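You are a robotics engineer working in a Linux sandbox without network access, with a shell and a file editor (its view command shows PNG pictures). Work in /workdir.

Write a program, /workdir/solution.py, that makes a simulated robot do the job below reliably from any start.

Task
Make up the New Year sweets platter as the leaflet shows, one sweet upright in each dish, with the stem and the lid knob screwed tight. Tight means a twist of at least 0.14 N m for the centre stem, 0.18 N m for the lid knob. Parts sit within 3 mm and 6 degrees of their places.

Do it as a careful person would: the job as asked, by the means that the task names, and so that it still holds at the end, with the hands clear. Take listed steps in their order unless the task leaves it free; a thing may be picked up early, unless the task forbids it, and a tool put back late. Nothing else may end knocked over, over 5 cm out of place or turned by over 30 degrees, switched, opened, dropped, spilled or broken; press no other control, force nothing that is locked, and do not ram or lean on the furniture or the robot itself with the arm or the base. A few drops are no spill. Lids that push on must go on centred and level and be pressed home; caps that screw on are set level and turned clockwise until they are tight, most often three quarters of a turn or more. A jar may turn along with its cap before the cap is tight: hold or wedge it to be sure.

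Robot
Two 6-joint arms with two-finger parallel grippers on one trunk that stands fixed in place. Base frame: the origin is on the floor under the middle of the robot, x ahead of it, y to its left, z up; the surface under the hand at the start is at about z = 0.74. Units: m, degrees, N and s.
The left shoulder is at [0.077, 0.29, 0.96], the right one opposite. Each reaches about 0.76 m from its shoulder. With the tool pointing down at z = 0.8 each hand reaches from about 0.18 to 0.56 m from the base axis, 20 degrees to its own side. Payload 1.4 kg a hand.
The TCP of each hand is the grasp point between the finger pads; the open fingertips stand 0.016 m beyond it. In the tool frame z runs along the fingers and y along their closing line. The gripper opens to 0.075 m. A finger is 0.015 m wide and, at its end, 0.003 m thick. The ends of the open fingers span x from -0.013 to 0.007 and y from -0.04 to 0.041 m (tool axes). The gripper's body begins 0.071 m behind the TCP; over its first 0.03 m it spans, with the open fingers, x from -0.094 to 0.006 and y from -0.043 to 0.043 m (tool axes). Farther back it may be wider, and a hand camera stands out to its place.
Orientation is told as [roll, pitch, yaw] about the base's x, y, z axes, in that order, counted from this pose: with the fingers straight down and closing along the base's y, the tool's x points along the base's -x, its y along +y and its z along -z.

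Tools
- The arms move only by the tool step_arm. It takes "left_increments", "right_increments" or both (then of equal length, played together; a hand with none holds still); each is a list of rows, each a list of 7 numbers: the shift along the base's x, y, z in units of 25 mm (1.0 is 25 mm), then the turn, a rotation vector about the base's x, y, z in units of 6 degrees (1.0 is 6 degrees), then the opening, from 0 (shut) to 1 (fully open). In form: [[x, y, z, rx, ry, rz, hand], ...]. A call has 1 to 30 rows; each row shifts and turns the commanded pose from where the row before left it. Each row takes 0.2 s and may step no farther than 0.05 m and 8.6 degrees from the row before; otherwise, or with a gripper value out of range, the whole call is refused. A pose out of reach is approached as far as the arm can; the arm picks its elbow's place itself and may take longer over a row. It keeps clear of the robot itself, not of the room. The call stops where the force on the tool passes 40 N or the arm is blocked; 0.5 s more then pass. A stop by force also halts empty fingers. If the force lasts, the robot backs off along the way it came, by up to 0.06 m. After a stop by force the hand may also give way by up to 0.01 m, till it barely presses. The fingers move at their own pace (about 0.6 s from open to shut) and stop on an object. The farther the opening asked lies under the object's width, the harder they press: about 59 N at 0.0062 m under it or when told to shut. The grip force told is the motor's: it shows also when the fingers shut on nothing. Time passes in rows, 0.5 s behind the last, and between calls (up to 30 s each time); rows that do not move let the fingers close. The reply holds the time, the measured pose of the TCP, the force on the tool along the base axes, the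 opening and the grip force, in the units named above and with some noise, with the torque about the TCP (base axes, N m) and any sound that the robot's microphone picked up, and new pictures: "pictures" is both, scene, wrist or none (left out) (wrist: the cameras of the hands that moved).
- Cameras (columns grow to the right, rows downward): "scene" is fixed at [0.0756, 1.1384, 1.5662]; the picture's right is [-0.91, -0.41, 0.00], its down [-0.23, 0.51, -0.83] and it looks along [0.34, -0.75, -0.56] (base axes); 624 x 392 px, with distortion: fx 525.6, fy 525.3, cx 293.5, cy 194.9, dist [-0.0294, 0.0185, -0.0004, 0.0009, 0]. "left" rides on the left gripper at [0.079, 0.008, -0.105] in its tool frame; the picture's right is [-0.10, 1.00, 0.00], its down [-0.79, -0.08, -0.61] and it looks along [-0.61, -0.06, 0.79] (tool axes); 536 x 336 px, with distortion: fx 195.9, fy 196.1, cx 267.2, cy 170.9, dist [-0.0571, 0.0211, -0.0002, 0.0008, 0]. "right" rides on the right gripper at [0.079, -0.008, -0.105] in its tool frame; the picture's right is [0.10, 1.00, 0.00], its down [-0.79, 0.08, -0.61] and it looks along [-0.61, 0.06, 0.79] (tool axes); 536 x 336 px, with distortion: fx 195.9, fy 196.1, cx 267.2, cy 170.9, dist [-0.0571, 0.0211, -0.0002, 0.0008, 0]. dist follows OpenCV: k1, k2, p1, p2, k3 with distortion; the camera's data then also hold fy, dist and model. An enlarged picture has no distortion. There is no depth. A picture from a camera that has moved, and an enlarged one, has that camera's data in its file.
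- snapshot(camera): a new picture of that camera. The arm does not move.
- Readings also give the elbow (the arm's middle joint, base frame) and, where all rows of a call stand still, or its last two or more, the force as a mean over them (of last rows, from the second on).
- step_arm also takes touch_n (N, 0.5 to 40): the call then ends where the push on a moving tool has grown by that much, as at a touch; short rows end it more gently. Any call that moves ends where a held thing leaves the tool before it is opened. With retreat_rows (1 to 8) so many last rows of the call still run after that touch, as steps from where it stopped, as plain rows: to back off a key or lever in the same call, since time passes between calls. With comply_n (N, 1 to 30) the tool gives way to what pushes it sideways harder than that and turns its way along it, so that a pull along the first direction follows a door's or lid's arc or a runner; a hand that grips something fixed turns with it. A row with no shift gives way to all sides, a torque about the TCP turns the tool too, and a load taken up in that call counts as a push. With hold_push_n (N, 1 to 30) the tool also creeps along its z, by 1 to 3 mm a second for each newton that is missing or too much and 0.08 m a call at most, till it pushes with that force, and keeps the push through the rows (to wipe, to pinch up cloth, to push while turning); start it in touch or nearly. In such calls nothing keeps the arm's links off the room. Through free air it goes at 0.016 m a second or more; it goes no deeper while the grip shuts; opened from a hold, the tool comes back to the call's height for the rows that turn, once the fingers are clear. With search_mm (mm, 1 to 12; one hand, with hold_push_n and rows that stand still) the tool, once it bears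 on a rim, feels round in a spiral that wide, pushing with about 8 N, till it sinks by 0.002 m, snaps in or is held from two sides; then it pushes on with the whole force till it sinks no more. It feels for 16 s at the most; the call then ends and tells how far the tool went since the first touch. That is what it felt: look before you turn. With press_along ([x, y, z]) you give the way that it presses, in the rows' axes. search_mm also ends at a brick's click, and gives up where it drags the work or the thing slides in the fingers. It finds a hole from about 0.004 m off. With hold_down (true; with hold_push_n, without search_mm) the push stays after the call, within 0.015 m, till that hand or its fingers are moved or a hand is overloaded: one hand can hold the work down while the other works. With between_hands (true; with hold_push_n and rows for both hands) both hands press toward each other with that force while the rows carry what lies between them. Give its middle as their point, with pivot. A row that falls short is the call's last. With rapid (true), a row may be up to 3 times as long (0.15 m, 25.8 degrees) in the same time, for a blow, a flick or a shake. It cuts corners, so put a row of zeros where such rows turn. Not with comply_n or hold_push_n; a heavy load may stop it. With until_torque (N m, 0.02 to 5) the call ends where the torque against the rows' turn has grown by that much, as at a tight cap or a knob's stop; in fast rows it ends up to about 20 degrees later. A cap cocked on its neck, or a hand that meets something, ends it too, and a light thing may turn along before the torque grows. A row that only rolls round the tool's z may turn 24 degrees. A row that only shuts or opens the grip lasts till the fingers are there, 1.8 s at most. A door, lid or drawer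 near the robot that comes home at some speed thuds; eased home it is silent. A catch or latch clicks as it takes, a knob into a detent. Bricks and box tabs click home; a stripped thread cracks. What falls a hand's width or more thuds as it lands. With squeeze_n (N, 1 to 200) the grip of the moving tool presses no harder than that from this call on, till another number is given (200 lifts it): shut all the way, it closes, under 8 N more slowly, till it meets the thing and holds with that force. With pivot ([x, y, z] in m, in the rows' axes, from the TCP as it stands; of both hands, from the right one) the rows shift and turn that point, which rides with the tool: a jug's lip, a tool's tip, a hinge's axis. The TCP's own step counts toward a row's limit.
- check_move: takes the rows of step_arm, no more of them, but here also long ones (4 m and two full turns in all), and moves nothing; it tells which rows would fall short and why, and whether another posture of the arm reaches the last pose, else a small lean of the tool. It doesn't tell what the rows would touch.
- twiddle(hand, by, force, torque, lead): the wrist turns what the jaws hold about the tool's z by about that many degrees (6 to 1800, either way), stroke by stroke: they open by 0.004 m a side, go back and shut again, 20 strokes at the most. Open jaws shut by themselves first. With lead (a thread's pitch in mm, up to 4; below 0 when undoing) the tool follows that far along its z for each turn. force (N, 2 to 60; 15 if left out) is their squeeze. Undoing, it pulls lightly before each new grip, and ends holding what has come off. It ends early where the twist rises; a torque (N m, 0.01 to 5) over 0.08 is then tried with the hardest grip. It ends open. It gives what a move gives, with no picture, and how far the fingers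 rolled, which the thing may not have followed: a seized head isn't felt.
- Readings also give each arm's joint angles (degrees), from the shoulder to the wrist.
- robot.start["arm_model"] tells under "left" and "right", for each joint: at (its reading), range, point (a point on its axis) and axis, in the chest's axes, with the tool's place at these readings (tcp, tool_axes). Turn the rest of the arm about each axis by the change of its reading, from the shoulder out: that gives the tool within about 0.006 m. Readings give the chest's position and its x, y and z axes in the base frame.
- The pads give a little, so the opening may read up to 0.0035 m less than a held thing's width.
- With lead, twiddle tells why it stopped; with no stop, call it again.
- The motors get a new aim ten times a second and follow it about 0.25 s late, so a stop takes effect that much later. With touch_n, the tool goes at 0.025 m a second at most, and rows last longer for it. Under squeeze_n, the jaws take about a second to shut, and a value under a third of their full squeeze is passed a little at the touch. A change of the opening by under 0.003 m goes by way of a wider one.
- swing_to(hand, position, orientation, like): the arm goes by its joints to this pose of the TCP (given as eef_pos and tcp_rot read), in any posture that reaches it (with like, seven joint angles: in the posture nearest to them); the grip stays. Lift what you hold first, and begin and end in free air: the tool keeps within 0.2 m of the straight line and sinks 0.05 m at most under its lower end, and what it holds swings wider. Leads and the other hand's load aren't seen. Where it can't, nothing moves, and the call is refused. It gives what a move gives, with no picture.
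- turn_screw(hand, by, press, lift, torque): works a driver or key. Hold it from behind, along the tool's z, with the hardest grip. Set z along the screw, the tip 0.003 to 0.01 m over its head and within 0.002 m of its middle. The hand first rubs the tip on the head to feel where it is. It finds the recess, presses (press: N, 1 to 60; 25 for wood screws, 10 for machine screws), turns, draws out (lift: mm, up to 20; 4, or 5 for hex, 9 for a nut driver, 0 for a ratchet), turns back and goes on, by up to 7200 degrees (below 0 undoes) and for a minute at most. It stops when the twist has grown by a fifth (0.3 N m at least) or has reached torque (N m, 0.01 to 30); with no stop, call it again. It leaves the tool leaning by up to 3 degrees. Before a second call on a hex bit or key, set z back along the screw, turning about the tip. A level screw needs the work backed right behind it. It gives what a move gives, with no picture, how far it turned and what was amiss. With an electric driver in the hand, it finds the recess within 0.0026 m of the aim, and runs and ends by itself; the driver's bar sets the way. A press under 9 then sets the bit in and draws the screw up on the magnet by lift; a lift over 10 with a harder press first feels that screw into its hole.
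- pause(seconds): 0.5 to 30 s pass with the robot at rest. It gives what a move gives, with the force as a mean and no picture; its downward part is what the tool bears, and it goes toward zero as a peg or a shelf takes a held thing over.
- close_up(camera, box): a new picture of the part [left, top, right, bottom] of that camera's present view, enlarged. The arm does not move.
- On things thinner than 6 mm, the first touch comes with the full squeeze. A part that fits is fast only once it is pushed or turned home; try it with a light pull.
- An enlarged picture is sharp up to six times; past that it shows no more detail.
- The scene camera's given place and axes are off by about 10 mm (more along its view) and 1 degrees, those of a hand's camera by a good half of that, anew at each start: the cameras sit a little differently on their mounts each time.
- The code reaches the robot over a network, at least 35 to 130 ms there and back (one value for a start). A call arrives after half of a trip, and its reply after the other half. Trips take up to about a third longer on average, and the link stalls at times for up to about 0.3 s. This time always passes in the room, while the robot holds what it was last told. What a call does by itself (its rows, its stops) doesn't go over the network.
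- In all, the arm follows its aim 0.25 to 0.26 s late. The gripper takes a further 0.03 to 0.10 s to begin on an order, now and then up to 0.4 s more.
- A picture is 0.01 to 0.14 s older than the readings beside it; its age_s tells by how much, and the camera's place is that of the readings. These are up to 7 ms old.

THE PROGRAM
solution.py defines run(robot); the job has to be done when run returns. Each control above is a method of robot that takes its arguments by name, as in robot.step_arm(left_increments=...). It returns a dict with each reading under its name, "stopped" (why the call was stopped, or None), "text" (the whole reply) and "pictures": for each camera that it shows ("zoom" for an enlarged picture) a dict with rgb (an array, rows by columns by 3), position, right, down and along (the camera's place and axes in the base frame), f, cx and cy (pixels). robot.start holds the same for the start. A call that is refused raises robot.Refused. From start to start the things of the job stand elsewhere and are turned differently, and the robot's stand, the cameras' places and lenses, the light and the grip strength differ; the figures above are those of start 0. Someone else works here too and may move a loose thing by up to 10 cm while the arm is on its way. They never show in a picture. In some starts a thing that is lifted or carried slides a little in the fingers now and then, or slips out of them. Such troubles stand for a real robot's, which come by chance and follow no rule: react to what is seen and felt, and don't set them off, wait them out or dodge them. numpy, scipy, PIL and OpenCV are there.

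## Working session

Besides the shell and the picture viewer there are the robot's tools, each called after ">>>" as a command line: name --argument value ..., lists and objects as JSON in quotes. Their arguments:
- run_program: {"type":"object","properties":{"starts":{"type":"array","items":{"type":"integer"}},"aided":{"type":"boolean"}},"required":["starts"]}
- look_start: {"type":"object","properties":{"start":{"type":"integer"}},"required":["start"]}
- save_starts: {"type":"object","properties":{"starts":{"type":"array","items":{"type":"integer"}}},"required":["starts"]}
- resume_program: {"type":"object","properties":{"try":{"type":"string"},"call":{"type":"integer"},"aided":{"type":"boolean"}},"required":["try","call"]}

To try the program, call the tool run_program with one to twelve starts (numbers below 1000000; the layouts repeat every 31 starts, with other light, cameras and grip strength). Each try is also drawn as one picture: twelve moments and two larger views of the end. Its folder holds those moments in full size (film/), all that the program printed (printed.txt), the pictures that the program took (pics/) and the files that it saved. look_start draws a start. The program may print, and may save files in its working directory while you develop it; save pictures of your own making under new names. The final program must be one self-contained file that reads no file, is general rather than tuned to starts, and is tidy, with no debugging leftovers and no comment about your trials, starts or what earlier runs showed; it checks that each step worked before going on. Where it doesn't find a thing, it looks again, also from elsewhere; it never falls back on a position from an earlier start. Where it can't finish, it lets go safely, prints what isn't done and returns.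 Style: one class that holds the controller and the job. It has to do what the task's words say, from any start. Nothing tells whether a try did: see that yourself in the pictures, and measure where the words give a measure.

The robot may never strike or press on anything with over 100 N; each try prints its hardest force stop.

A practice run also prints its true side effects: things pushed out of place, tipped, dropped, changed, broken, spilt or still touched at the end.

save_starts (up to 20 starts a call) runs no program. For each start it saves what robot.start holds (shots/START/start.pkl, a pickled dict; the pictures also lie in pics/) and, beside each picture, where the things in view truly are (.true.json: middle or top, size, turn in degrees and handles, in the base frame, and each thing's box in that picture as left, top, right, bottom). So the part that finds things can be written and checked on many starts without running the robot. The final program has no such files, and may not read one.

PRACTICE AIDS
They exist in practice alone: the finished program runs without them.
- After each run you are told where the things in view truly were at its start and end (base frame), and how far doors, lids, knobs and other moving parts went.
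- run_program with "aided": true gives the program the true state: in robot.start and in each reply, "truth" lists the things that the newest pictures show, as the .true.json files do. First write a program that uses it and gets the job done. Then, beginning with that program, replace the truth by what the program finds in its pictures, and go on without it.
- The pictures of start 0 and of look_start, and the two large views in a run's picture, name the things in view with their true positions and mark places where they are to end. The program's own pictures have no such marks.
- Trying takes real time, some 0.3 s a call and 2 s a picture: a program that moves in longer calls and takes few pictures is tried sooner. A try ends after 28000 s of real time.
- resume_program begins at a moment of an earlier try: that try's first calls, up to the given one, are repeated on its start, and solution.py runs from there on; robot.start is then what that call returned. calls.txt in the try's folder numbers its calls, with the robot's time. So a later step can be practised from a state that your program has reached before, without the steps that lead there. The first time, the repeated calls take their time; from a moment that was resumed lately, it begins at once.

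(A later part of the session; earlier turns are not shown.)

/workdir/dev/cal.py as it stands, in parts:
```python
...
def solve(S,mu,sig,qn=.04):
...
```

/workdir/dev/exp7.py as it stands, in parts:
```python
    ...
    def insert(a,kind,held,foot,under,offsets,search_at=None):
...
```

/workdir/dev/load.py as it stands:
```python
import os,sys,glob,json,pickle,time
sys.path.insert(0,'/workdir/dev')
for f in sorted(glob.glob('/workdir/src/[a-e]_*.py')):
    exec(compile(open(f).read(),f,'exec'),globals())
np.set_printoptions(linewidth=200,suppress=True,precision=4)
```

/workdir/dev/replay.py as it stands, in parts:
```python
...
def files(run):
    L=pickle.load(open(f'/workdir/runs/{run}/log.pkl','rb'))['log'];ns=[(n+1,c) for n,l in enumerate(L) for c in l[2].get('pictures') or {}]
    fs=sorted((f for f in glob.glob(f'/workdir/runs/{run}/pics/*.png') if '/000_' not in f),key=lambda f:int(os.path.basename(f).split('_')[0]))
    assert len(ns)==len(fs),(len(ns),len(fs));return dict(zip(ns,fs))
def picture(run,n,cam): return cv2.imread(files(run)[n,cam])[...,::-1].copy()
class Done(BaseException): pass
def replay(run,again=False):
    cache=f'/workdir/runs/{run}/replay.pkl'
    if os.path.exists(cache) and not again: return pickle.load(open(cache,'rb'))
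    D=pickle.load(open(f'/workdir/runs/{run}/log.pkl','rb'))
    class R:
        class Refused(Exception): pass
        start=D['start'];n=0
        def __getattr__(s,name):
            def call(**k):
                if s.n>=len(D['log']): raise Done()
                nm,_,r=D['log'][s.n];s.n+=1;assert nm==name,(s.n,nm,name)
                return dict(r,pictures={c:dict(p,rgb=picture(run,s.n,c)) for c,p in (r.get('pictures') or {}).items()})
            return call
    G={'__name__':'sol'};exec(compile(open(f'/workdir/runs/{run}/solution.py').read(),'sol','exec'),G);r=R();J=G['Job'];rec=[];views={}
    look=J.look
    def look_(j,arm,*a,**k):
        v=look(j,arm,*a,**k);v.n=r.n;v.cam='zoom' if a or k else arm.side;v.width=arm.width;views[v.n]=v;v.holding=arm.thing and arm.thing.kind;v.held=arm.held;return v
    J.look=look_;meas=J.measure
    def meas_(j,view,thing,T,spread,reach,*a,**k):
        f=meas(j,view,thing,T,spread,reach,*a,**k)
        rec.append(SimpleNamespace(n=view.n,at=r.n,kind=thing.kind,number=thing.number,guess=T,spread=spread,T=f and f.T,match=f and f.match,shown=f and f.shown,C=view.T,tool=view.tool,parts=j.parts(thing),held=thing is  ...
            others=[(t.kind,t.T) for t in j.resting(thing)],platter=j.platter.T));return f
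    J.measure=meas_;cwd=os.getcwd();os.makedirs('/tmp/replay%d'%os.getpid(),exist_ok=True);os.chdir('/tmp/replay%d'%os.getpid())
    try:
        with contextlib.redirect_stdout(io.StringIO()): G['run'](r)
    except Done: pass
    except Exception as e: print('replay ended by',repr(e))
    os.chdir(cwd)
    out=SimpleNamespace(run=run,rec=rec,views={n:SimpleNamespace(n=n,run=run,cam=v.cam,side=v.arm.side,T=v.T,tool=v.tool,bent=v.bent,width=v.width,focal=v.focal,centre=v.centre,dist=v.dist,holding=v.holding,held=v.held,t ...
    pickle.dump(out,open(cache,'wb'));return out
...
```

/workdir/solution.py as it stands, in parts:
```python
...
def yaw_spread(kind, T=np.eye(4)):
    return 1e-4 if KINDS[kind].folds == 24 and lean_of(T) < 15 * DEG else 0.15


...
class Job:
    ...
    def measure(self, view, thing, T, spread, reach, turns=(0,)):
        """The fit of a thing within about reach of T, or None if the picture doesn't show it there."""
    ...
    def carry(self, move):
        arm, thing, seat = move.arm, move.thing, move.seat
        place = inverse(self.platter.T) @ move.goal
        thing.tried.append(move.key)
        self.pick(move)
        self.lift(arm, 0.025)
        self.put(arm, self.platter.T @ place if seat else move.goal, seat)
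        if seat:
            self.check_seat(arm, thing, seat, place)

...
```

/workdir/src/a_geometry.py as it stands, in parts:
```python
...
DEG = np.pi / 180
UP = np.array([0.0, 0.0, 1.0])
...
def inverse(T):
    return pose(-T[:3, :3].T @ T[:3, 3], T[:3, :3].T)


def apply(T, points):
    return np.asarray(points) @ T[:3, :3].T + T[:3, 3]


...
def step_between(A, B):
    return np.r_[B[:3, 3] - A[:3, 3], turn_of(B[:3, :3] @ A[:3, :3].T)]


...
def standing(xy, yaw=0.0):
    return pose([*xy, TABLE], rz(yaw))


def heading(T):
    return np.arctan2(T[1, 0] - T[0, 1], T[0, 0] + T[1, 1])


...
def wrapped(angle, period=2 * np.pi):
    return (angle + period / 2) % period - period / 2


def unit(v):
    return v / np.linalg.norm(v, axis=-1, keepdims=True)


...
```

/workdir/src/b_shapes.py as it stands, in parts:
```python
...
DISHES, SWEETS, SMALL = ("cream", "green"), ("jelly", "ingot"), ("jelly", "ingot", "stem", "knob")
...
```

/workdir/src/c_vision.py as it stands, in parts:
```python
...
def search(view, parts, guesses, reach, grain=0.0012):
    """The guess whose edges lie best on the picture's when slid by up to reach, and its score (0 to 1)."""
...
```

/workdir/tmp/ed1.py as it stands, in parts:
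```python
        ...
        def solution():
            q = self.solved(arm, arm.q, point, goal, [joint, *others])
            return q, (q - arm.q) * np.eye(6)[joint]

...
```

```bash
cd /workdir && cat tmp/k6.py; ls -la tmp/*.pkl | tail -8; grep -h "end; cpu" runs/025*/out.txt; cat tmp/k5.py 2>/dev/null | head -50; cat dev/drops.py; cat src/d_plan.py | sed -n 1,116p
```

```text
import sys;sys.path.insert(0,'/workdir/dev')
from quick import *
import copy
C=pickle.load(open('/workdir/tmp/hover_cases.pkl','rb'))
def trial(kinds,change=None,show=False):
    out={}
    for case in C:
        if case[2] not in kinds: continue
        run,n,kind,j,v,z=copy.deepcopy(case)
        for w in (v,z): w.image=np.float32(w.image);w.free=np.float32(w.free)
        if change: change(j,v)
        for _ in range(2): j.refresh(v)
        P=j.platter.T;j.set_camera(z)
        tp=[t for t in v.truth if t['name']=='round platter'];tk=[t for t in z.truth if NAME.get(t['name'])==kind]
        if not tp or not tk: continue
        tk=max(tk,key=lambda t:t['centre'][2]);xy=np.array(tk['centre'][:2])-tp[0]['centre'][:2]
        dy=wrapped(heading(P)-(tp[0]['yaw']+90)*DEG,np.pi/3)
        K=standing(P[:2,3]+xy,tk['yaw']*DEG if kind=='ingot' else 0);h=dict(knob=.013,jelly=.016,stem=.034,lid=.0255,ingot=.0155)[kind];K[2,3]=tk['centre'][2]-h
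        fk=fit(z,alone(kind),K,[.003]*3+[.03,.03,yaw_spread(kind)],.003)
        d=unit((z.T[:3,3]-K[:3,3])*[1,1,0]);A=np.array([d,np.cross(UP,d)])
        ray=unit(K[:3,3]+h*UP-z.T[:3,3]);e=apply(fk.T,h*UP)-K[:3,3]-h*UP;e0=e-ray*e[2]/ray[2]
        g=j.measure(v,j.platter,P,[.006]*3+[.02,.02,.15],.012)
        s=step_between(P,g.T) if g else np.zeros(6)
        if fk.match>.6: out.setdefault(kind,[]).append(np.r_[A@e0*1e3,e[2]*1e3,A@s[:3]*1e3,s[2]*1e3,A@s[3:]/DEG,g.match,np.arccos(-ray[2])/DEG])
    for k,r in out.items():
        r=np.array(r);print(k,len(r),'err@z(to cam,left) dz | platter fit resid xy z tilt(2) match | angle\n  mean',r.mean(0).round(2),'\n  sd  ',r.std(0).round(2))
        if show: print(r.round(1))
if __name__=='__main__':
    trial(('knob','jelly','stem','lid','ingot'))
-rw-r--r-- 1 agent agent 419659774 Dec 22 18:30 tmp/V.pkl
-rw-r--r-- 1 agent agent      2733 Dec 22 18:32 tmp/X.pkl
-rw-r--r-- 1 agent agent 269834574 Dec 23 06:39 tmp/att.pkl
-rw-r--r-- 1 agent agent      1264 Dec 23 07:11 tmp/att_out.pkl
-rw-r--r-- 1 agent agent    382719 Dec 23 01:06 tmp/b2.pkl
-rw-r--r-- 1 agent agent  10004586 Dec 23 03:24 tmp/held.pkl
-rw-r--r-- 1 agent agent     82550 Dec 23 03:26 tmp/heldfits.pkl
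-rw-r--r-- 1 agent agent      2050 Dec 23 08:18 tmp/sweet_cases_024.pkl
 907 1761.2  end; cpu 131
 894 1742.7  end; cpu 131
 966 1794.7  end; cpu 122
1030 1931.5  end; cpu 135
 930 1756.7  end; cpu 133
 938 1821.8  end; cpu 133
1049 2004.6  end; cpu 137
1024 1919.5  end; cpu 155
1036 1938.0  end; cpu 146
 989 1887.4  end; cpu 141
 899 1704.4  end; cpu 111
 978 1887.6  end; cpu 128
import sys;sys.path.insert(0,'/workdir/dev')
from quick import *
import re,copy
cases=[]
for f in sorted(glob.glob(f'/workdir/runs/{sys.argv[1]}_start*/out.txt')):
  run=f.split('/')[-2];L=open(f).read().split('\n')
  hs=[int(l.split()[0]) for l in L if 'check_hold' in l]
  for i,l in enumerate(L):
    m=re.search(r'carry \w+ (knob|jelly|stem|lid|ingot)#(\d+).*seat',l)
    if not m: continue
    e=next((k for k in range(i+1,len(L)) if '== ' in L[k] or 'PRINT' in L[k]),len(L))
    ns=[int(l.split()[0]) for l in L[i:e] if 'look_after -> platter' in l];ns=[n for n in ns if n+1 in hs][:2]
    for n in ns[-1:]:
        j=job_at(run,n);v=view_at(run,n);z=view_at(run,n+1);a=j.arms[v.arm.side];v.arm=z.arm=a
        j.things[int(m[2])].lost=True;j.room=None
        for w in (v,z): w.image=np.float16(w.image);w.free=np.uint8(w.free)
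        cases.append((run,n,m[1],j,v,z))
pickle.dump(cases,open('/workdir/tmp/hover_cases.pkl','wb'));print(len(cases))

# ---- experiment: things are let go of on the way
DEV.max_mishaps=70;DEV.max_time=3000;DEV.drop=None;DEV.dropped={}
DEV.chance=dict(stem=.7,knob=.7,lid=.6,cream=.2,green=.2,jelly=.55,ingot=.55)
_cross=Job.cross
def cross_(j,arm,T):
    t=arm.thing
    if t and sys._getframe(3).f_code.co_name=='carry' and not arm.move.grasp.tumbling and DEV.dropped.get(t.number,0)<1 and DEV.rng.random()<DEV.chance.get(t.kind,0):
        DEV.drop=(arm,t);DEV.dropped[t.number]=1
    _cross(j,arm,T)
Job.cross=cross_
def step_(s,**k):
    call=Spy.__getattr__(s,'step_arm')
    if not DEV.drop: return call(**k)
    (arm,t),DEV.drop=DEV.drop,None;key=arm.side+'_increments';rows=[list(r) for r in k[key]];n=int(DEV.rng.integers(max(1,len(rows)-4)));rows=rows[:n+4]
    for r in rows[n:]: r[6]=min(1,(arm.width+.014)/.075)
    call(**{key:rows});r=call(**{key:[[0]*6+[rows[-1][6]]]*4+[[0]*7]*4});T=DEV.job.tool(arm)@arm.held
    s.snapshot(camera='scene');c=[u for u in s.truth if KIND.get(u['name'],(0,))[0]==t.kind and not any(o is not t and o.kind==t.kind and np.hypot(*(o.T[:2,3]-u['centre'][:2]))<.025 for o in DEV.job.things)]
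    say('PRINT DROP',t.kind,'from',fT(T),'->',[(u['centre'],u['tilt']) for u in c],'platter',fT(DEV.job.platter.T))
    return dict(r,stopped='dropped')
Spy.step_arm=step_
def experiment(j):
    DEV.rng=np.random.default_rng(int(abs(sum(DEV.spy.start['left_eef_pos']))*1e5));Job.screw_down=no_screw
    j.persist(j.survey)
    if j.platter.T[0,3]<.47:
        arm=j.arms['right'];x,y=j.platter.T[:2,3];j.travel(arm,pose([x+.10,y-.1,.885],tool_axes(0,22*DEG)));j.look(arm)
        for dy,z in ((-.07,.04),(-.14,.04),(-.07,.11),(-.14,.11)): j.look(arm,np.array([[x+.155+(z+s*.05)/1.6,y+dy+u*.055,TABLE+z+s*.05] for s in (-1,1) for u in (-1,1)]))
        say('PRINT leaflet')
    for step in [(j.draw_platter,)]+[(j.advance,k) for k in ORDER]:
        for _ in range(3):
            try: j.persist(*step);break
            except LookupError as e:
                say('PRINT GIVING UP',e);j.recover();j.things=[t for t in j.things if not t.lost]
                for t in j.things:
                    if t.kind in SMALL and lean_of(t.T)>12*DEG: t.T,t.done=standing(t.T[:2,3]),True
                if len(step)>1 and not any(t.kind==step[1] for t in j.things): break
def no_screw(j,t): t.tight=True
# ---------------------------------------------------------------- room, grasps and seats

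CELL, MAP_CORNER, MAP_SIZE = 0.002, np.array([0.0, -0.9]), np.array([500, 900])


def cells(points):
    return np.int32(np.clip(np.round((points[..., :2] - MAP_CORNER) / CELL), 0, MAP_SIZE - 1))


def height_map(things, margin):
    """The height of what stands on each cell of the table, with everything widened by margin."""
    lines = []
    for thing in things:
        if lean_of(thing.T) < 20 * DEG:
            lines += [(apply(thing.T, line), width) for line, width in RELIEFS[thing.kind]]
        else:
            points = apply(thing.T, body_points(thing.kind))
            hull = points[cv2.convexHull(cells(points), returnPoints=False)[:, 0]]
            lines.append((np.c_[hull[:, :2], np.full(len(hull), points[:, 2].max())], 0))
    ground = np.full(MAP_SIZE, TABLE, np.float32)
    for line, width in sorted(lines, key=lambda item: item[0][:, 2].max()):
        corners, top = [cells(line)[:, ::-1].copy()], float(line[:, 2].max())
        if not width:
            cv2.fillPoly(ground, corners, top)
        cv2.polylines(ground, corners, True, top, max(1, round((width + 2 * margin) / CELL)))
    return ground


def leaflet_room(leaflet):
    """Heights that keep the hands off the leaflet, which leans back from its foot."""
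    x, y = np.indices(MAP_SIZE) * CELL + (MAP_CORNER - leaflet[:2, 3])[:, None, None]
    return np.float32(TABLE + np.clip((x + 0.004) * 1.6, 0, 0.3) * (np.abs(y) < LEAFLET_FOOT[0, 1] + 0.002))


def heights(ground, points):
    return ground[tuple(cells(points).T)]


def clearance(ground, points):
    return (points[:, 2] - heights(ground, points)).min()


def arched(way, points, ground):
    """The poses of a way, raised in one arch that takes these points of the tool clear over the ground."""
    need = np.pad([P[2, 3] + max(0, 0.02 - clearance(ground, apply(P, points))) for P in way], 1)
    rising, falling = np.maximum.accumulate(need)[2:], np.maximum.accumulate(need[::-1])[:1:-1]
    return [raised(P, level - P[2, 3]) for P, level in zip(way, np.minimum(rising, falling))]


def distance_to_track(points, a, b):
    along = np.clip((points[..., :2] - a) @ (b - a) / max((b - a) @ (b - a), 1e-9), 0, 1)
    return np.linalg.norm(points[..., :2] - a - along[..., None] * (b - a), axis=-1)


def pinches(places, tip_height, width, gaps, squeeze, tilts=(-10, 0, 10, 20, 30, 38, 45, 50)):
    """Grasps in a thing's frame at places (x, y, heading, drawback). The fingers close level, across the
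    heading, end tip_height over the thing's foot, and stand open by gaps to take it and to let it go."""
    hands = [hand_points(width + gap, gap - 0.003) for gap in gaps]
    return [SimpleNamespace(
        tool=pose([x, y, tip_height + 0.008 * (np.cos(tilt) + max(np.sin(tilt), -np.sin(tilt) / 2))],
                  tool_axes(yaw, tilt)) @ pose([0.003, 0, -0.008]),
        width=width, openings=width + np.array(gaps), hands=hands, squeeze=squeeze, tilt=tilt,
        drawback=drawback + abs(tilt - 12 * DEG), tumbling=False)
        for (x, y, yaw, drawback), tilt in product(places, np.array(tilts) * DEG)]


def tumbles(height, width, squeeze, tilts=range(-165, 166, 5)):
    """Grasps for a fallen thing, from all round a line through it at this height."""
    found = pinches([(0, 0, np.pi / 2, 0)], 0, width, (0.016, 0.012), squeeze, tilts)
    for grasp in found:
        grasp.tool = pose(height * UP, grasp.tool[:3, :3]) @ pose([0.001, 0, -0.01])
        grasp.drawback, grasp.tumbling = 0, True
    return found


def grasps():
    arc = [(*(rz(a) @ [DISH_ARC - DISH_WALL / 2, 0, 0] - [DISH_MIDDLE, 0, 0])[:2], a + turn, 2 * abs(a))
           for a in np.array([0, -13, 13]) * DEG for turn in (np.pi / 2, -np.pi / 2)]
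    sides = [(*(rz(s * 30 * DEG) @ [0.072, -s * (DISH_GAP + DISH_WALL / 2), 0] - [DISH_MIDDLE, 0, 0])[:2],
              s * 30 * DEG + turn, 0.3) for s in (1, -1) for turn in (0, np.pi)]
    rim = [(*rz(a * DEG)[:2, 0] * 0.1149, a * DEG + turn, 0)
           for a in (*range(-10, 350, 60), *range(10, 360, 60)) for turn in (np.pi / 2, -np.pi / 2)]
    dish, middle, tight = pinches(arc + sides, 0.0125, 0.0036, (0.024, 0.01), 40), [(0, 0, 0, 0)], [(0, 0, 0, 1.5)]
    return dict(
        platter=pinches(rim, 0.008, 0.0098, (0.022, 0.016), 30, (0, 10, 20, 30)), cream=dish, green=dish,
        jelly=[*pinches(middle, 0.021, 0.043, (0.024, 0.01), 10), *pinches(tight, 0.023, 0.043, (0.012, 0.01), 10),
               *tumbles(0.0305, 0.043, 12), *tumbles(0.012, 0.034, 12, [*range(-160, -120, 5), *range(125, 161, 5)])],
        ingot=[*pinches(middle, 0.011, 0.032, (0.024, 0.009), 10), *pinches(tight, 0.015, 0.032, (0.012, 0.009), 10),
               *pinches([(0, 0, np.pi / 2, 0.8)], 0.012, 0.047, (0.022, 0.007), 10), *tumbles(0.0202, 0.0465, 12)],
        stem=[*pinches(middle, 0.015, 0.0235, (0.026, 0.018), 45), *pinches(tight, 0.022, 0.0235, (0.014, 0.012), 45),
              *pinches([(0, 0, 0, 3)], 0.048, 0.0056, (0.03, 0.02), 20, (30, 38, 45, 50)), *tumbles(0.023, 0.0235, 45)],
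        knob=[*pinches(middle, 0.0035, 0.027, (0.024, 0.016), 45), *tumbles(0.0105, 0.027, 45)],
        lid=pinches(middle, LID_TOP + 0.0025, 0.0285, (0.024, 0.016), 40))


GRASPS = grasps()
SCREW_GRASPS = dict(stem=pinches([(0, 0, 0, 0)], 0.017, 0.0235, (0.026, 0.016), 12, [15])[0],
                    knob=pinches([(0, 0, 0, 0)], 0.0045, 0.027, (0.024, 0.014), 12, [15])[0])


def seats():
    """The leaflet's places in the platter's frame. A thing is guided from entry above its seat and comes to
    rest at rest above it."""
    def seat(kind, T, entry=0.0, rest=0.0):
        return SimpleNamespace(kind=kind, T=T, entry=entry, rest=rest, thing=None)

    found = [seat("stem", pose(HUB_TOP * UP), STUD_LENGTH, THREAD_LENGTH),
             seat("lid", pose(LID_SEAT * UP), BOSS_TOP - LID_CEILING + STUD_LENGTH),
             seat("knob", pose((LID_SEAT + BOSS_TOP) * UP), STUD_LENGTH, THREAD_LENGTH)]
    for k in range(6):
        bay = pose(FLOOR * UP, rz(k * 60 * DEG)) @ pose([DISH_MIDDLE + 0.001, 0, 0])
        found += [seat(DISHES[k % 2], bay, RIB_TOP - FLOOR),
                  seat(SWEETS[k % 2], bay @ pose([0.0055, 0, DISH_FLOOR], rz(np.pi / 2)))]
    return found
```

```bash
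cd /workdir && cat > tmp/m1.py <<'EOF'
import sys;sys.path.insert(0,'/workdir/dev')
from replay import *
run=sys.argv[1];D=pickle.load(open(f'/workdir/runs/{run}/log.pkl','rb'))
class R:
    class Refused(Exception): pass
    start=D['start'];n=0
    def __getattr__(s,name):
        def call(**k):
            if s.n>=len(D['log']): raise Done()
            nm,_,r=D['log'][s.n];s.n+=1;assert nm==name,(s.n,nm,name)
            return dict(r,pictures={c:dict(p,rgb=picture(run,s.n,c)) for c,p in (r.get('pictures') or {}).items()})
        return call
G={'__name__':'sol'};exec(compile(open(f'/workdir/runs/{run}/solution.py').read(),'sol','exec'),G);r=R();J=G['Job'];rec=[];g=SimpleNamespace(**G)
refresh=J.refresh
def refresh_(j,view,*a):
    seen=refresh(j,view,*a);caller=sys._getframe(3).f_code.co_name if sys._getframe(3) else ''
    if 0 in seen and not any(t.kind=='lid' and t.done for t in j.things) and not (view.arm.thing and view.arm.thing.kind=='lid'):
        stack=[];f=sys._getframe()
        while f: stack.append(f);f=f.f_back
        cs=[f for f in stack if f.f_code.co_name=='check_seat'];todo=[(s.thing,s,False) for s in j.seats if s.thing and s.kind in g.DISHES+g.SWEETS]
        if cs and cs[0].f_locals['thing'].kind in g.DISHES+g.SWEETS: todo.append((cs[0].f_locals['thing'],cs[0].f_locals['seat'],True))
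        pf=j.measure(view,j.platter,j.platter.T,[.006]*3+[.02,.02,.15],.004)
        for t,s,fresh in todo:
            rise,lean=(0.0005,0.02) if t.kind in g.SWEETS else (.004,.1)
            f=j.measure(view,t,t.T,[.004,.004,rise,lean,lean,g.yaw_spread(t.kind)],.012)
            rec.append(dict(run=run,n=r.n,kind=t.kind,number=t.number,fresh=fresh,seat=s.T,P=j.platter.T,pf=pf and (pf.T,pf.match,pf.shown),C=view.T,T=f and f.T,match=f and f.match,shown=f and f.shown,info=f and f.information,holding=bool(view.arm.thing),truth=D['log'][r.n-1][2].get('truth'),side=view.arm.side))
    return seen
J.refresh=refresh_;os.makedirs('/tmp/replay%d'%os.getpid(),exist_ok=True);os.chdir('/tmp/replay%d'%os.getpid())
try:
    with contextlib.redirect_stdout(io.StringIO()): G['run'](r)
except Done: pass
except Exception as e: print('replay ended by',repr(e))
pickle.dump(rec,open(f'/workdir/tmp/m1_{run}.pkl','wb'));print(run,len(rec))
EOF
export OMP_NUM_THREADS=1 OPENBLAS_NUM_THREADS=1; (ls runs | grep ^025_ | xargs -P2 -n1 python3 tmp/m1.py > tmp/m1.log 2>&1 &) ; sleep 200; cat tmp/m1.log
```

```text
025_start102 330
025_start101 257
```

```bash
cd /workdir && cat > tmp/m2.py <<'EOF'
import sys;sys.path.insert(0,'/workdir/dev')
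from load import *
NAME={'round platter':'platter','cream petal dish':'cream','green petal dish':'green','jelly cup':'jelly','chocolate ingot':'ingot'}
rows=[]
for f in sorted(glob.glob('/workdir/tmp/m1_025*.pkl')):
    R=pickle.load(open(f,'rb'))
    for r in R:
        tr=r['truth'];tp=[t for t in tr or [] if t['name']=='round platter']
        if not tp: continue
        tp=tp[0];c=np.array(tp['centre'][:2])
        ys=[wrapped((tp['yaw']+90)*DEG,np.pi/3)];yaw=ys[0]
        P=standing(c,heading(r['P'])+wrapped(yaw-heading(r['P']),np.pi/3));G=P@r['seat']
        ts=[t for t in tr if NAME.get(t['name'])==r['kind']]
        if not ts: continue
        t=min(ts,key=lambda t:np.hypot(*(t['centre'][:2]-G[:2,3])))
        true=P[:2,:2].T@(t['centre'][:2]-G[:2,3])*1e3
        if np.hypot(*true)>12: continue
        S=r['P']@r['seat'];ray=S[:3,3]+.02*UP-r['C'][:3,3];d=r['P'][:2,:2].T@unit(-ray[:2])
        row=SimpleNamespace(**{k:r[k] for k in ('run','n','kind','number','fresh','match','shown','holding','side')},true=true,ang=np.arccos(-unit(ray)[2])/DEG,dist=np.linalg.norm(ray),d=d,got=None,pf=r['pf'])
        if r['T'] is not None:
            m=step_between(S,r['T']);row.got=r['P'][:2,:2].T@m[:2]*1e3;row.z=m[2]*1e3;row.turn=m[3:]/DEG
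            row.err=row.got-true;row.e=np.array([row.err@d,row.err@[-d[1],d[0]]])
            if r['pf']:
                m2=step_between(r['pf'][0]@r['seat'],r['T']);row.z2=m2[2]*1e3
                top=.03 if r['kind']=='jelly' else .018
                eye=apply(inverse(r['pf'][0]),r['C'][:3,3]);p=apply(inverse(r['pf'][0])@r['T'],top*UP);z0=r['seat'][2,3]+top
                p=eye+(p-eye)*(z0-eye[2])/(p[2]-eye[2]);row.got2=(p-r['seat'][:3,3])[:2]*1e3;e=row.got2-true;row.e2=np.array([e@d,e@[-d[1],d[0]]])
                eye=apply(inverse(r['P']),r['C'][:3,3]);p=apply(inverse(r['P'])@r['T'],top*UP)
                p=eye+(p-eye)*(z0-eye[2])/(p[2]-eye[2]);row.got3=(p-r['seat'][:3,3])[:2]*1e3;e=row.got3-true;row.e3=np.array([e@d,e@[-d[1],d[0]]])
        rows.append(row)
if __name__=='__main__':
  for kind in ('jelly','ingot','cream','green'):
    for label,sel in (('fresh',lambda r:r.fresh),('later <25',lambda r:not r.fresh and r.ang<25),('later 25-40',lambda r:not r.fresh and 25<=r.ang<40),('later 40-55',lambda r:not r.fresh and 40<=r.ang<55),('later >55',lambda r:not r.fresh and r.ang>=55)):
        A=[r for r in rows if r.kind==kind and sel(r)];B=[r for r in A if r.got is not None and r.match>.6 and r.shown>.6 and r.pf]
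        if B:
            s=lambda k:'%s±%s'%(np.mean([getattr(r,k) for r in B],0).round(2),np.std([getattr(r,k) for r in B],0).round(2))
            print(f'{kind} {label:12s} n {len(A)} none {sum(r.got is None for r in A)} good {len(B)} e',s('e'),'e2',s('e2'),'e3',s('e3'),'match',s('match'),'ang',s('ang'))
EOF
sleep 240; cat tmp/m1.log; python3 tmp/m2.py; python3 - <<'EOF'
import glob,re,collections
C=collections.Counter()
for f in glob.glob('/workdir/runs/02[45]_start*/out.txt'):
    L=open(f).read().split('\n');cur=None
    for l in L:
        m=re.search(r'carry \w+ (\w+)#\d+.* (seat|spot) ',l)
        if m or '== ' in l or 'PRINT' in l:
            if cur and cur[0] in('cream','green'): C[cur[1]]+=1
            cur=[m[1],0] if m and m[2]=='seat' else None
        elif cur and 'of 6.0' in l: cur[1]+=1
print(sorted(C.items()))
EOF
```

```text
025_start102 330
025_start101 257
025_start103 276
025_start104 412
jelly fresh        n 14 none 0 good 14 e [0.08 0.03]±[0.57 0.6 ] e2 [0.4  0.09]±[0.61 0.67] e3 [0.33 0.03]±[0.63 0.61] match 0.98±0.04 ang 39.11±2.89
jelly later <25    n 33 none 0 good 33 e [0.3  0.09]±[0.61 0.77] e2 [0.19 0.1 ]±[0.6  0.79] e3 [0.39 0.07]±[0.67 0.8 ] match 1.0±0.01 ang 22.09±2.01
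jelly later 25-40  n 35 none 0 good 35 e [ 0.21 -0.23]±[0.89 0.74] e2 [ 0.24 -0.21]±[0.8  0.73] e3 [ 0.17 -0.21]±[0.88 0.71] match 0.99±0.02 ang 31.0±4.1
jelly later 40-55  n 94 none 20 good 52 e [0.26 0.  ]±[0.68 0.42] e2 [0.65 0.  ]±[0.64 0.42] e3 [0.57 0.02]±[0.72 0.42] match 0.96±0.02 ang 51.49±3.04
jelly later >55    n 77 none 20 good 42 e [0.2  0.23]±[0.75 0.59] e2 [0.95 0.22]±[0.81 0.59] e3 [0.93 0.24]±[0.86 0.6 ] match 0.96±0.02 ang 59.79±3.61
ingot fresh        n 16 none 0 good 16 e [0.56 0.03]±[0.73 0.39] e2 [0.64 0.05]±[0.7  0.37] e3 [ 0.75 -0.01]±[0.69 0.37] match 0.99±0.01 ang 38.64±3.24
ingot later <25    n 4 none 0 good 2 e [0.16 0.56]±[0.03 0.26] e2 [0.13 0.48]±[0.01 0.33] e3 [0.21 0.51]±[0.11 0.31] match 0.83±0.11 ang 17.86±5.4
ingot later 25-40  n 6 none 0 good 4 e [ 0.29 -0.35]±[0.39 0.32] e2 [ 0.67 -0.57]±[0.31 0.31] e3 [ 0.68 -0.61]±[0.26 0.32] match 0.94±0.07 ang 37.5±2.62
ingot later 40-55  n 38 none 0 good 30 e [-0.22 -0.07]±[1.05 0.28] e2 [ 0.42 -0.22]±[1.14 0.31] e3 [ 0.25 -0.22]±[1.06 0.31] match 0.97±0.05 ang 46.11±3.95
ingot later >55    n 30 none 2 good 1 e [-0.    0.62]±[0. 0.] e2 [0.34 0.57]±[0. 0.] e3 [0.26 0.53]±[0. 0.] match 0.82±0.0 ang 55.45±0.0
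cream fresh        n 12 none 0 good 12 e [0.65 0.15]±[0.61 0.62] e2 [-0.24  0.05]±[1.21 0.62] e3 [-0.37  0.11]±[1.03 0.64] match 0.99±0.01 ang 38.25±5.86
cream later <25    n 28 none 0 good 27 e [0.38 0.09]±[0.35 0.95] e2 [0.1  0.13]±[0.34 0.89] e3 [0.25 0.11]±[0.37 0.9 ] match 1.0±0.01 ang 22.89±1.97
cream later 25-40  n 109 none 4 good 74 e [ 0.07 -0.02]±[0.71 0.73] e2 [ 0.12 -0.09]±[0.6  0.77] e3 [ 0.05 -0.09]±[0.65 0.77] match 0.99±0.04 ang 33.04±3.67
cream later 40-55  n 218 none 2 good 131 e [0.43 0.02]±[0.89 0.57] e2 [0.19 0.03]±[0.58 0.57] e3 [0.12 0.02]±[0.63 0.57] match 0.99±0.03 ang 48.62±4.54
cream later >55    n 159 none 14 good 76 e [ 1.06 -0.03]±[1.64 0.66] e2 [-0.18  0.  ]±[0.68 0.66] e3 [-0.31 -0.  ]±[0.8  0.66] match 0.97±0.05 ang 59.29±3.55
green fresh        n 12 none 0 good 12 e [0.35 0.12]±[0.87 0.46] e2 [0.12 0.05]±[0.85 0.58] e3 [0.06 0.05]±[0.79 0.57] match 0.97±0.04 ang 37.5±7.09
green later <25    n 23 none 0 good 16 e [-0.27 -0.5 ]±[0.6  1.06] e2 [ 0.03 -0.25]±[0.37 0.77] e3 [-0.   -0.24]±[0.38 0.75] match 1.0±0.0 ang 21.6±2.55
green later 25-40  n 80 none 0 good 49 e [ 0.52 -0.14]±[0.69 0.59] e2 [ 0.56 -0.3 ]±[0.61 0.85] e3 [ 0.66 -0.33]±[0.67 0.85] match 0.99±0.01 ang 35.09±3.64
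green later 40-55  n 184 none 1 good 75 e [ 0.42 -0.01]±[0.87 0.65] e2 [ 0.2  -0.01]±[0.65 0.63] e3 [ 0.1 -0. ]±[0.71 0.64] match 0.98±0.03 ang 48.26±4.54
green later >55    n 103 none 5 good 46 e [ 0.86 -0.02]±[1.14 0.61] e2 [ 0.27 -0.04]±[0.82 0.58] e3 [ 0.23 -0.05]±[0.9  0.59] match 0.97±0.04 ang 59.35±3.22
[(0, 2), (1, 131), (2, 9), (3, 1), (4, 1), (5, 1), (6, 1), (8, 1)]
```

```bash
cd /workdir && cat > tmp/m3.py <<'EOF'
exec(open('/workdir/tmp/m2.py').read().split("if __name__")[0])
import collections
for kind in ('jelly','ingot'):
    G=collections.defaultdict(list)
    for r in rows:
        if r.kind==kind and r.got is not None and r.match>.6 and r.shown>.6: G[r.run,r.number].append(r)
    D=[]
    for k,L in G.items():
        last=max(i for i,r in enumerate(L) if r.fresh) if any(r.fresh for r in L) else None
        if last is None: continue
        f=L[last];later=L[last+1:]
        if len(later)<3: continue
        # solve offset from across-ray components mainly
        H=np.zeros((2,2));b=np.zeros(2)
        for r in later:
            t=np.array([-r.d[1],r.d[0]]);W=np.outer(t,t)/.3**2+np.outer(r.d,r.d)/.9**2;H+=W;b+=W@r.got
        m=np.linalg.solve(H,b);e=f.got-m;D.append([e@f.d,e@[-f.d[1],f.d[0]],*(m-f.true),np.hypot(*m),np.hypot(*f.got),np.hypot(*f.true),len(later)])
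    D=np.array(D);print(kind,len(D),'fresh-multi (toward cam, across), multi-true xy, |multi| |fresh| |true|');print(D.mean(0).round(2),D.std(0).round(2),D.max(0).round(2),sep='\n')
print('dishes: outliers among later views')
for r in rows:
    if r.kind in DISHES and r.got is not None and (np.hypot(*r.got)>4 or abs(r.z)>4 or np.linalg.norm(r.turn)>4): print(r.run,r.n,r.kind,r.got.round(1),round(r.z,1),r.turn.round(1),'match %.2f shown %.2f ang %.0f'%(r.match,r.shown,r.ang),r.holding,r.true.round(1))
EOF
sleep 200; cat tmp/m1.log; python3 tmp/m3.py | head -70
```

```text
025_start102 330
025_start101 257
025_start103 276
025_start104 412
025_start105 260
025_start108 238
025_start109 317
025_start110 284
jelly 24 fresh-multi (toward cam, across), multi-true xy, |multi| |fresh| |true|
[-0.04  0.   -0.39 -0.17  1.07  0.98  1.18 11.88]
[0.27 0.19 0.58 0.58 0.38 0.38 0.64 3.85]
[ 0.59  0.29  0.53  1.54  1.67  1.96  2.42 21.  ]
ingot 9 fresh-multi (toward cam, across), multi-true xy, |multi| |fresh| |true|
[ 0.52 -0.14 -0.3   0.31  0.89  0.85  0.85  5.89]
[0.56 0.18 0.34 0.62 0.33 0.3  0.4  2.73]
[ 1.43  0.18  0.19  1.59  1.51  1.35  1.31 12.  ]
dishes: outliers among later views
025_start101 382 cream [-3.5 -2. ] 2.3 [-0.3 -0.  -0.5] match 0.91 shown 0.78 ang 64 True [-0.4 -0.6]
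025_start101 419 cream [-3.2 -0.2] -0.3 [-7.1  5.4 -1.4] match 0.97 shown 0.30 ang 49 True [-0.4 -0.6]
025_start101 422 cream [-3.2 -0.4] -0.1 [-7.2  4.4 -0.8] match 1.00 shown 0.28 ang 50 True [-0.4 -0.6]
025_start101 504 cream [-1.3  0.8] -0.6 [ 7.3  3.3 -1.1] match 0.99 shown 0.55 ang 31 True [-0.4 -0.6]
025_start101 541 green [0.1 0.6] -0.1 [-1.9 -4.   0.9] match 1.00 shown 0.55 ang 23 True [-0.1  0.2]
025_start101 551 green [0.3 0.4] 0.4 [-2.1 -4.2  0.7] match 1.00 shown 0.51 ang 19 False [-0.1  0.2]
025_start101 578 green [-4.4  1. ] 3.6 [-2.  -0.9  0. ] match 0.97 shown 0.59 ang 27 False [-0.7 -0.3]
025_start102 511 green [ 6.6 -7.4] 0.3 [-0.5  1.2  0.7] match 0.92 shown 0.28 ang 70 False [-0.  -0.1]
025_start102 511 cream [-10.9 -14.3] 1.5 [5.  8.  4.8] match 0.96 shown 0.39 ang 68 False [-0.1  0.8]
025_start102 511 green [2.  2.4] 1.8 [ 0.  -4.9  1. ] match 0.81 shown 0.58 ang 63 False [-0.2  1.9]
025_start102 520 green [ 1.  -1.7] 2.2 [ 2.1 -7.  -1.8] match 0.98 shown 0.64 ang 30 True [-0.   0.2]
025_start102 523 green [ 0.  -0.6] 0.6 [ 1.4 -3.8 -0.8] match 0.96 shown 0.63 ang 29 True [-0.   0.2]
025_start102 527 green [ 1.  -1.4] 2.0 [ 2.  -6.9 -1.7] match 1.00 shown 0.62 ang 29 True [-0.   0.2]
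025_start103 376 cream [-4.   0.6] 2.7 [-0.2 -0.7  0.1] match 0.93 shown 0.70 ang 60 True [-1.  -0.4]
025_start103 380 cream [-4.6  0.8] 3.1 [-0.2 -0.6  0.2] match 0.95 shown 0.70 ang 60 True [-1.  -0.4]
025_start103 399 cream [-4.3  0.4] 3.3 [-0.4 -0.3  0.7] match 0.89 shown 0.86 ang 57 False [-1.  -0.4]
025_start103 411 cream [-4.9 -0.9] 3.3 [-0.1 -0.   0.1] match 0.98 shown 0.89 ang 59 True [-1.  -0.4]
025_start103 414 cream [-6.1 -0.9] 4.7 [-0.1  0.7 -0.2] match 0.94 shown 0.90 ang 57 True [-1.  -0.4]
025_start103 417 cream [-6.  -0.9] 4.4 [-0.   0.8 -0.3] match 0.94 shown 0.89 ang 57 True [-1.  -0.4]
025_start103 435 cream [-4.6 -0.8] 3.3 [-0.1 -0.   0. ] match 0.96 shown 0.90 ang 55 False [-1.  -0.4]
025_start103 446 cream [-3.1  0. ] -0.1 [-3.1  2.5  0.6] match 0.93 shown 0.32 ang 55 True [-1.  -0.4]
025_start103 555 green [ 1.2 -0.1] 1.4 [ 1.1 -3.2  2.3] match 0.83 shown 0.40 ang 63 False [-0.6  0.5]
025_start103 563 green [-0.5  0.5] -0.9 [-3.4 -2.8  0.5] match 1.00 shown 0.64 ang 29 True [-0.6  0.5]
025_start103 570 green [-0.   1.3] 0.9 [-4.  -3.4  0.5] match 1.00 shown 0.65 ang 26 False [-0.6  0.5]
025_start103 574 green [-0.2 -0.5] 2.5 [1.5 1.4 4.1] match 0.84 shown 0.45 ang 65 False [-0.4 -0.9]
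025_start103 657 green [-2.7  4.3] -2.7 [ 1.8 -2.3  5.4] match 0.98 shown 0.41 ang 65 False [-0.6  0.5]
025_start103 657 cream [-21.1   1.4] -0.9 [-1.3  2.7 -1.6] match 0.97 shown 0.38 ang 60 False [-1.4 -0.5]
025_start103 657 green [-2.8 -4.5] -1.1 [ 0.  -2.7  6.5] match 0.95 shown 0.47 ang 68 False [-0.4 -0.9]
025_start103 715 green [1.8 2.2] 2.3 [-0.5 -4.9  0.3] match 1.00 shown 0.47 ang 60 False [0.  0.2]
025_start104 394 cream [-2.2  0.1] -0.3 [-3.1 -3.5 -5.9] match 1.00 shown 0.58 ang 63 True [-0.4 -0.5]
025_start104 397 cream [-2.3  0.3] -0.3 [-2.8 -3.2 -4.8] match 1.00 shown 0.54 ang 62 True [-0.4 -0.5]
025_start104 400 cream [-2.8  0.5] -0.6 [-2.4 -4.3 -3. ] match 1.00 shown 0.51 ang 61 True [-0.4 -0.5]
025_start105 414 cream [-2.2  1.6] 0.0 [-2.6  2.7 -2. ] match 1.00 shown 0.37 ang 54 True [-0.7 -0. ]
025_start105 458 cream [-7.1  6.6] 0.7 [-1.3  0.6 -2.6] match 0.78 shown 0.96 ang 79 False [0.5 1.2]
025_start105 458 green [-6.7  2.9] 0.2 [-0.8 -1.9  2.1] match 0.87 shown 0.92 ang 77 False [-0.2 -0. ]
025_start105 458 green [-3.3  2.9] 1.3 [-0.9  0.5  0.1] match 0.93 shown 0.75 ang 75 False [-0.5  0.8]
025_start105 458 cream [-5.5  4.8] 1.2 [-1.3 -0.9 -1.3] match 0.89 shown 0.91 ang 78 False [-0.7 -0. ]
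025_start105 483 cream [-1.8 -1. ] -0.5 [ 1.  -4.1 -1.3] match 0.98 shown 0.34 ang 55 True [0.5 1.2]
025_start105 540 green [-7.8 -5.6] -1.2 [-1.4 -2.1 -1.8] match 0.98 shown 0.49 ang 72 False [-0.2  0.2]
025_start105 591 green [-2.  -0.1] 1.5 [-3.7  1.6 -0.5] match 0.99 shown 0.73 ang 27 True [-0.5  0.8]
025_start105 603 cream [ -6.3 -13.4] 1.6 [-1.   1.3 -0.1] match 0.73 shown 0.39 ang 70 False [-0.8 -0.2]
025_start108 339 cream [-1.   1.4] 0.2 [ 1.5 -2.6  3.3] match 0.97 shown 0.28 ang 64 True [-0.3  0.8]
025_start108 347 cream [-0.9  0.9] 0.7 [ 0.5 -2.6  3.5] match 1.00 shown 0.27 ang 63 True [-0.3  0.8]
025_start108 368 cream [-0.7  1.4] 0.6 [ 1.5 -1.8  4. ] match 1.00 shown 0.33 ang 61 False [-0.3  0.8]
025_start108 597 cream [-10.5 -20. ] 1.6 [-5.3 -5.6 -7. ] match 0.72 shown 0.32 ang 69 False [-0.2 -0.2]
025_start108 597 cream [-2.5 -5.1] 0.8 [-0.2 -0.7 -3.2] match 0.86 shown 0.53 ang 69 False [-1.   0.6]
025_start109 363 cream [-1.2  0. ] 1.0 [ 1.5 -2.8  3.1] match 1.00 shown 0.59 ang 61 True [0.6 0.7]
025_start109 432 cream [-1.2  1.1] 0.0 [-5.5  5.  -1.4] match 0.97 shown 0.28 ang 56 True [0.6 0.7]
025_start109 432 cream [-2.4 -4.3] -4.4 [-3.  -0.1  0.6] match 0.87 shown 0.76 ang 38 True [-1.8 -0.3]
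025_start109 447 cream [-2.2  1.1] -0.6 [-6.9  4.7 -1. ] match 1.00 shown 0.26 ang 54 True [ 0.5 -0.3]
025_start109 671 cream [-0.2  0.9] -0.6 [-2.  -3.4 -3.5] match 1.00 shown 0.28 ang 63 False [ 1.5 -1.4]
025_start109 679 green [-0.5 -0.7] -1.7 [-4.6 -0.6 -1.3] match 1.00 shown 0.53 ang 27 True [-1.5  0.4]
025_start109 683 green [-0.8 -0.6] -1.3 [-4.9 -0.2 -1.6] match 1.00 shown 0.48 ang 27 True [-1.5  0.4]
025_start109 706 cream [-0.1 -1.2] 0.3 [-2.1 -3.5 -4. ] match 1.00 shown 0.30 ang 54 True [ 1.5 -1.4]
025_start109 706 cream [-4.  -0.5] 1.8 [-1.6  3.2  0.6] match 0.95 shown 0.55 ang 31 True [-1.8 -0.2]
025_start109 709 cream [-0.3 -1.7] -0.1 [-2.6 -2.4 -3.4] match 1.00 shown 0.29 ang 52 True [ 1.5 -1.4]
025_start109 718 cream [ 0.1 -1.8] 0.4 [-2.  -2.  -2.9] match 1.00 shown 0.32 ang 50 False [ 1.5 -1.4]
025_start110 462 cream [-3.5  0.7] -0.5 [-6.   6.9 -1.5] match 0.97 shown 0.27 ang 51 True [0.1 0.3]
025_start110 465 cream [-2.3  0.8] 0.5 [-5.1  5.1 -0.6] match 1.00 shown 0.34 ang 52 True [0.1 0.3]
025_start110 468 cream [-1.9  0.8] 0.6 [-3.6  4.1 -0.8] match 1.00 shown 0.30 ang 51 True [0.1 0.3]
025_start110 478 cream [-2.2 -2.3] -2.6 [-3.3  2.4  0. ] match 1.00 shown 0.59 ang 33 False [-0.1  0.3]
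```

```bash
cd /workdir && cat > tmp/m4.py <<'EOF'
exec(open('/workdir/tmp/m2.py').read().split("if __name__")[0])
for kind in ('ingot','jelly'):
    A=[]
    for r in rows:
        if r.kind==kind and r.fresh and r.got is not None:
            t=np.array([-r.d[1],r.d[0]]);L=open(f'/workdir/runs/{r.run}/out.txt').read().split('\n');c=[l for l in L if ' carry ' in l and int(l.split()[0])<r.n][-1]
            A.append([r.got@r.d,r.got@t,r.true@r.d,r.true@t,*r.turn])
            if kind=='ingot': print(r.run[4:],r.n,r.number,r.side,'got',np.round(A[-1][:2],1),'true',np.round(A[-1][2:4],1),'z %.1f'%r.z,'turn',r.turn.round(1),'m %.2f'%r.match,c.split('strain')[1], 'BAD' if np.hypot(*r.got)>1.7 or np.linalg.norm(r.turn)>5 else '')
    A=np.array(A);print(kind,len(A),A.mean(0).round(2),A.std(0).round(2))
EOF
cat tmp/m1.log | wc -l; python3 tmp/m4.py; python3 tmp/m2.py | head -10; python3 tmp/m3.py | head -8
```

```text
8
start101 628 13 left got [-0.3  0.3] true [-0.7  0.4] z -0.1 turn [ -0.4   0.1 178.7] m 1.00  0.16 tilt 20 lean 0>0 at [-6.  0.] BAD
start101 660 12 right got [ 0.5 -0.2] true [ 1.  -0.3] z -0.3 turn [ -0.3   1.6 179. ] m 1.00  0.24 tilt 10 lean 0>0 at [-4.  0.] BAD
start101 685 11 right got [-0.1  0.5] true [-0.4  0.7] z -0.1 turn [ 0.4 -0.9 -2.3] m 1.00  2.00 tilt 20 lean 0>0 at [-6.  0.] 
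start102 599 12 right got [ 0.5 -0. ] true [-1.3  0.3] z -0.2 turn [  0.2   1.5 180. ] m 1.00  0.10 tilt 10 lean 0>0 at [-4.  0.] BAD
start102 624 13 right got [-1.5  1.1] true [-1.8  0.6] z -0.3 turn [-0.1 -0.9 -3.3] m 1.00  0.09 tilt 10 lean 0>0 at [-4.  0.] BAD
start102 653 13 left got [ 1.2 -0.4] true [-0.2 -0.8] z -0.6 turn [  1.3  -1.  178.6] m 0.96  2.72 tilt 20 lean 1>0 at [-6.  0.] BAD
start102 682 11 right got [-0.7  0.2] true [-0.9  0.1] z -0.3 turn [-0.2 -0.3 -1.5] m 0.96  0.19 tilt 20 lean 0>0 at [-6.  0.] 
start103 685 12 left got [1.  0.9] true [0.5 1.2] z -0.4 turn [   0.9    0.3 -178.3] m 1.00  0.11 tilt 10 lean 0>0 at [-4.  0.] BAD
start103 712 13 right got [0.7 0.2] true [0.9 0.6] z -0.3 turn [ -0.3   0.4 179.2] m 1.00  0.10 tilt 10 lean 0>0 at [-4.  0.] BAD
start103 737 11 right got [ 0.3 -0.2] true [-1.8  0.2] z -0.1 turn [-0.1 -0.2  1. ] m 1.00  0.10 tilt 10 lean 0>0 at [-4.  0.] 
start104 658 12 left got [0.8 0.2] true [ 0.5 -0.4] z -0.4 turn [  0.8  -0.3 178.9] m 0.98  0.25 tilt 20 lean 0>0 at [-6.  0.] BAD
start104 680 13 right got [1.9 0.6] true [0.7 0.9] z -0.3 turn [ -0.1   0.6 179. ] m 1.00  0.13 tilt 10 lean 0>0 at [-4.  0.] BAD
start104 708 13 right got [ 1.8 -1.6] true [ 0.8 -1.1] z -0.2 turn [   0.1   -0.4 -179.5] m 1.00  1.67 tilt 10 lean 0>0 at [-4.  0.] BAD
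start104 743 13 left got [ 0.2 -0.4] true [ 0.3 -0.9] z -0.6 turn [ 1.2  0.1 -1.8] m 1.00  1.71 tilt 10 lean 0>0 at [-4.  0.] 
start104 767 11 right got [2.3 0.2] true [ 2.8 -0.5] z -0.6 turn [-0.4 -0.2 -3.1] m 1.00  0.80 tilt 20 lean 0>0 at [-6.  0.] BAD
start104 788 11 right got [ 1.  -0.2] true [ 0.5 -0.5] z -0.1 turn [ 0.1 -0.6 -2.1] m 1.00  1.58 tilt 10 lean 0>0 at [-4.  0.] 
start105 617 11 right got [-0.5 -1. ] true [ 0.3 -0. ] z -0.2 turn [   0.2   -0.8 -179.1] m 1.00  0.18 tilt 10 lean 0>0 at [-4.  0.] BAD
start105 640 13 right got [-0.4  0.3] true [-1.4 -0.2] z 0.0 turn [ 0.1 -0.3 -0.4] m 1.00  0.14 tilt 10 lean 0>0 at [-4.  0.] 
start105 686 12 left got [0.8 1. ] true [-0.3  0.6] z -0.3 turn [  1.1  -0.7 176. ] m 0.98  0.15 tilt 10 lean 0>0 at [-4.  0.] BAD
start108 637 13 right got [ 0.9 -0.6] true [ 0.3 -0.3] z -0.1 turn [ -0.5  -0.7 177.9] m 1.00  0.20 tilt 10 lean 0>0 at [-4.  0.] BAD
start108 658 11 right got [-1.7 -0.3] true [-1.2 -0.7] z -0.3 turn [-0.3 -0.7  1.1] m 0.96  0.19 tilt 20 lean 0>0 at [-6.  0.] 
start108 699 12 left got [-0.5  0.9] true [-1.2  0.3] z -0.4 turn [  0.5  -0.9 177.2] m 0.98  0.25 tilt 20 lean 0>0 at [-6.  0.] BAD
start109 744 13 left got [0.4 0.8] true [-0.5  0.3] z 0.1 turn [ -1.1   0.6 177.9] m 1.00  0.28 tilt 0 lean 0>0 at [-3.  0.] BAD
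start109 768 11 right got [ 0.2 -0.8] true [-0.6 -1. ] z -0.6 turn [ -0.5   1.8 179.8] m 1.00  0.28 tilt 20 lean 0>0 at [-6.  0.] BAD
start109 792 12 right got [ 3.6 -0.1] true [2.9 0.3] z -0.4 turn [-0.  -0.6  0.6] m 1.00  0.25 tilt 20 lean 0>0 at [-6.  0.] BAD
start109 819 12 right got [0.2 0.6] true [-0.7  0.5] z -0.1 turn [ 0.1 -0.6 -1. ] m 0.98  1.56 tilt 10 lean 1>0 at [-4.  0.] 
start110 738 13 left got [-0.9 -0.2] true [-2.5 -1.1] z -0.3 turn [  0.4  -0.1 179. ] m 1.00  0.19 tilt 20 lean 0>0 at [-6.  0.] BAD
start110 757 12 right got [-0.1 -1. ] true [-0.   0.3] z -0.2 turn [ -0.3   0.3 176.3] m 0.94  0.10 tilt 10 lean 0>0 at [-4.  0.] BAD
start110 781 11 right got [0.4 1.1] true [-0.8  0.7] z -0.1 turn [-0.1  0.  -0.6] m 1.00  0.09 tilt 10 lean 0>0 at [-4.  0.] 
ingot 29 [ 0.42  0.06 -0.18  0.    0.1  -0.1  67.14] [  1.09   0.67   1.2    0.63   0.55   0.74 119.03]
jelly 27 [  0.22   0.26   0.03   0.16   0.07  -0.42 -67.76] [  0.87   0.83   1.17   0.81   0.66   0.65 116.08]
jelly fresh        n 27 none 0 good 27 e [0.19 0.1 ]±[0.66 0.51] e2 [0.45 0.1 ]±[0.66 0.55] e3 [0.36 0.08]±[0.65 0.51] match 0.98±0.03 ang 38.31±4.3
jelly later <25    n 47 none 0 good 47 e [0.29 0.08]±[0.55 0.7 ] e2 [0.19 0.09]±[0.53 0.7 ] e3 [0.38 0.05]±[0.59 0.71] match 1.0±0.01 ang 22.16±1.87
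jelly later 25-40  n 66 none 0 good 66 e [0.23 0.04]±[0.72 0.77] e2 [0.2  0.05]±[0.68 0.74] e3 [0.19 0.03]±[0.72 0.72] match 0.99±0.02 ang 30.91±4.17
jelly later 40-55  n 160 none 32 good 89 e [ 0.32 -0.03]±[0.61 0.48] e2 [ 0.68 -0.01]±[0.59 0.48] e3 [ 0.59 -0.01]±[0.62 0.48] match 0.96±0.02 ang 51.31±3.12
jelly later >55    n 150 none 37 good 82 e [ 0.23 -0.02]±[0.75 0.68] e2 [ 0.94 -0.05]±[0.72 0.7 ] e3 [ 0.93 -0.03]±[0.82 0.72] match 0.96±0.03 ang 59.96±4.3
ingot fresh        n 29 none 0 good 29 e [0.6  0.05]±[0.71 0.51] e2 [0.72 0.05]±[0.69 0.48] e3 [0.79 0.01]±[0.68 0.51] match 0.99±0.02 ang 38.82±3.97
ingot later <25    n 7 none 1 good 2 e [0.16 0.56]±[0.03 0.26] e2 [0.13 0.48]±[0.01 0.33] e3 [0.21 0.51]±[0.11 0.31] match 0.83±0.11 ang 17.86±5.4
ingot later 25-40  n 8 none 0 good 6 e [ 0.32 -0.1 ]±[0.32 0.46] e2 [ 0.59 -0.27]±[0.28 0.56] e3 [ 0.63 -0.29]±[0.22 0.57] match 0.95±0.06 ang 36.3±4.23
ingot later 40-55  n 69 none 0 good 57 e [-0.4  -0.06]±[0.98 0.42] e2 [ 0.19 -0.24]±[1.   0.53] e3 [ 0.07 -0.26]±[0.97 0.53] match 0.97±0.04 ang 45.86±3.78
ingot later >55    n 53 none 4 good 1 e [-0.    0.62]±[0. 0.] e2 [0.34 0.57]±[0. 0.] e3 [0.26 0.53]±[0. 0.] match 0.82±0.0 ang 55.45±0.0
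jelly 24 fresh-multi (toward cam, across), multi-true xy, |multi| |fresh| |true|
[-0.04  0.   -0.39 -0.17  1.07  0.98  1.18 11.88]
[0.27 0.19 0.58 0.58 0.38 0.38 0.64 3.85]
[ 0.59  0.29  0.53  1.54  1.67  1.96  2.42 21.  ]
ingot 9 fresh-multi (toward cam, across), multi-true xy, |multi| |fresh| |true|
[ 0.52 -0.14 -0.3   0.31  0.89  0.85  0.85  5.89]
[0.56 0.18 0.34 0.62 0.33 0.3  0.4  2.73]
[ 1.43  0.18  0.19  1.59  1.51  1.35  1.31 12.  ]
```

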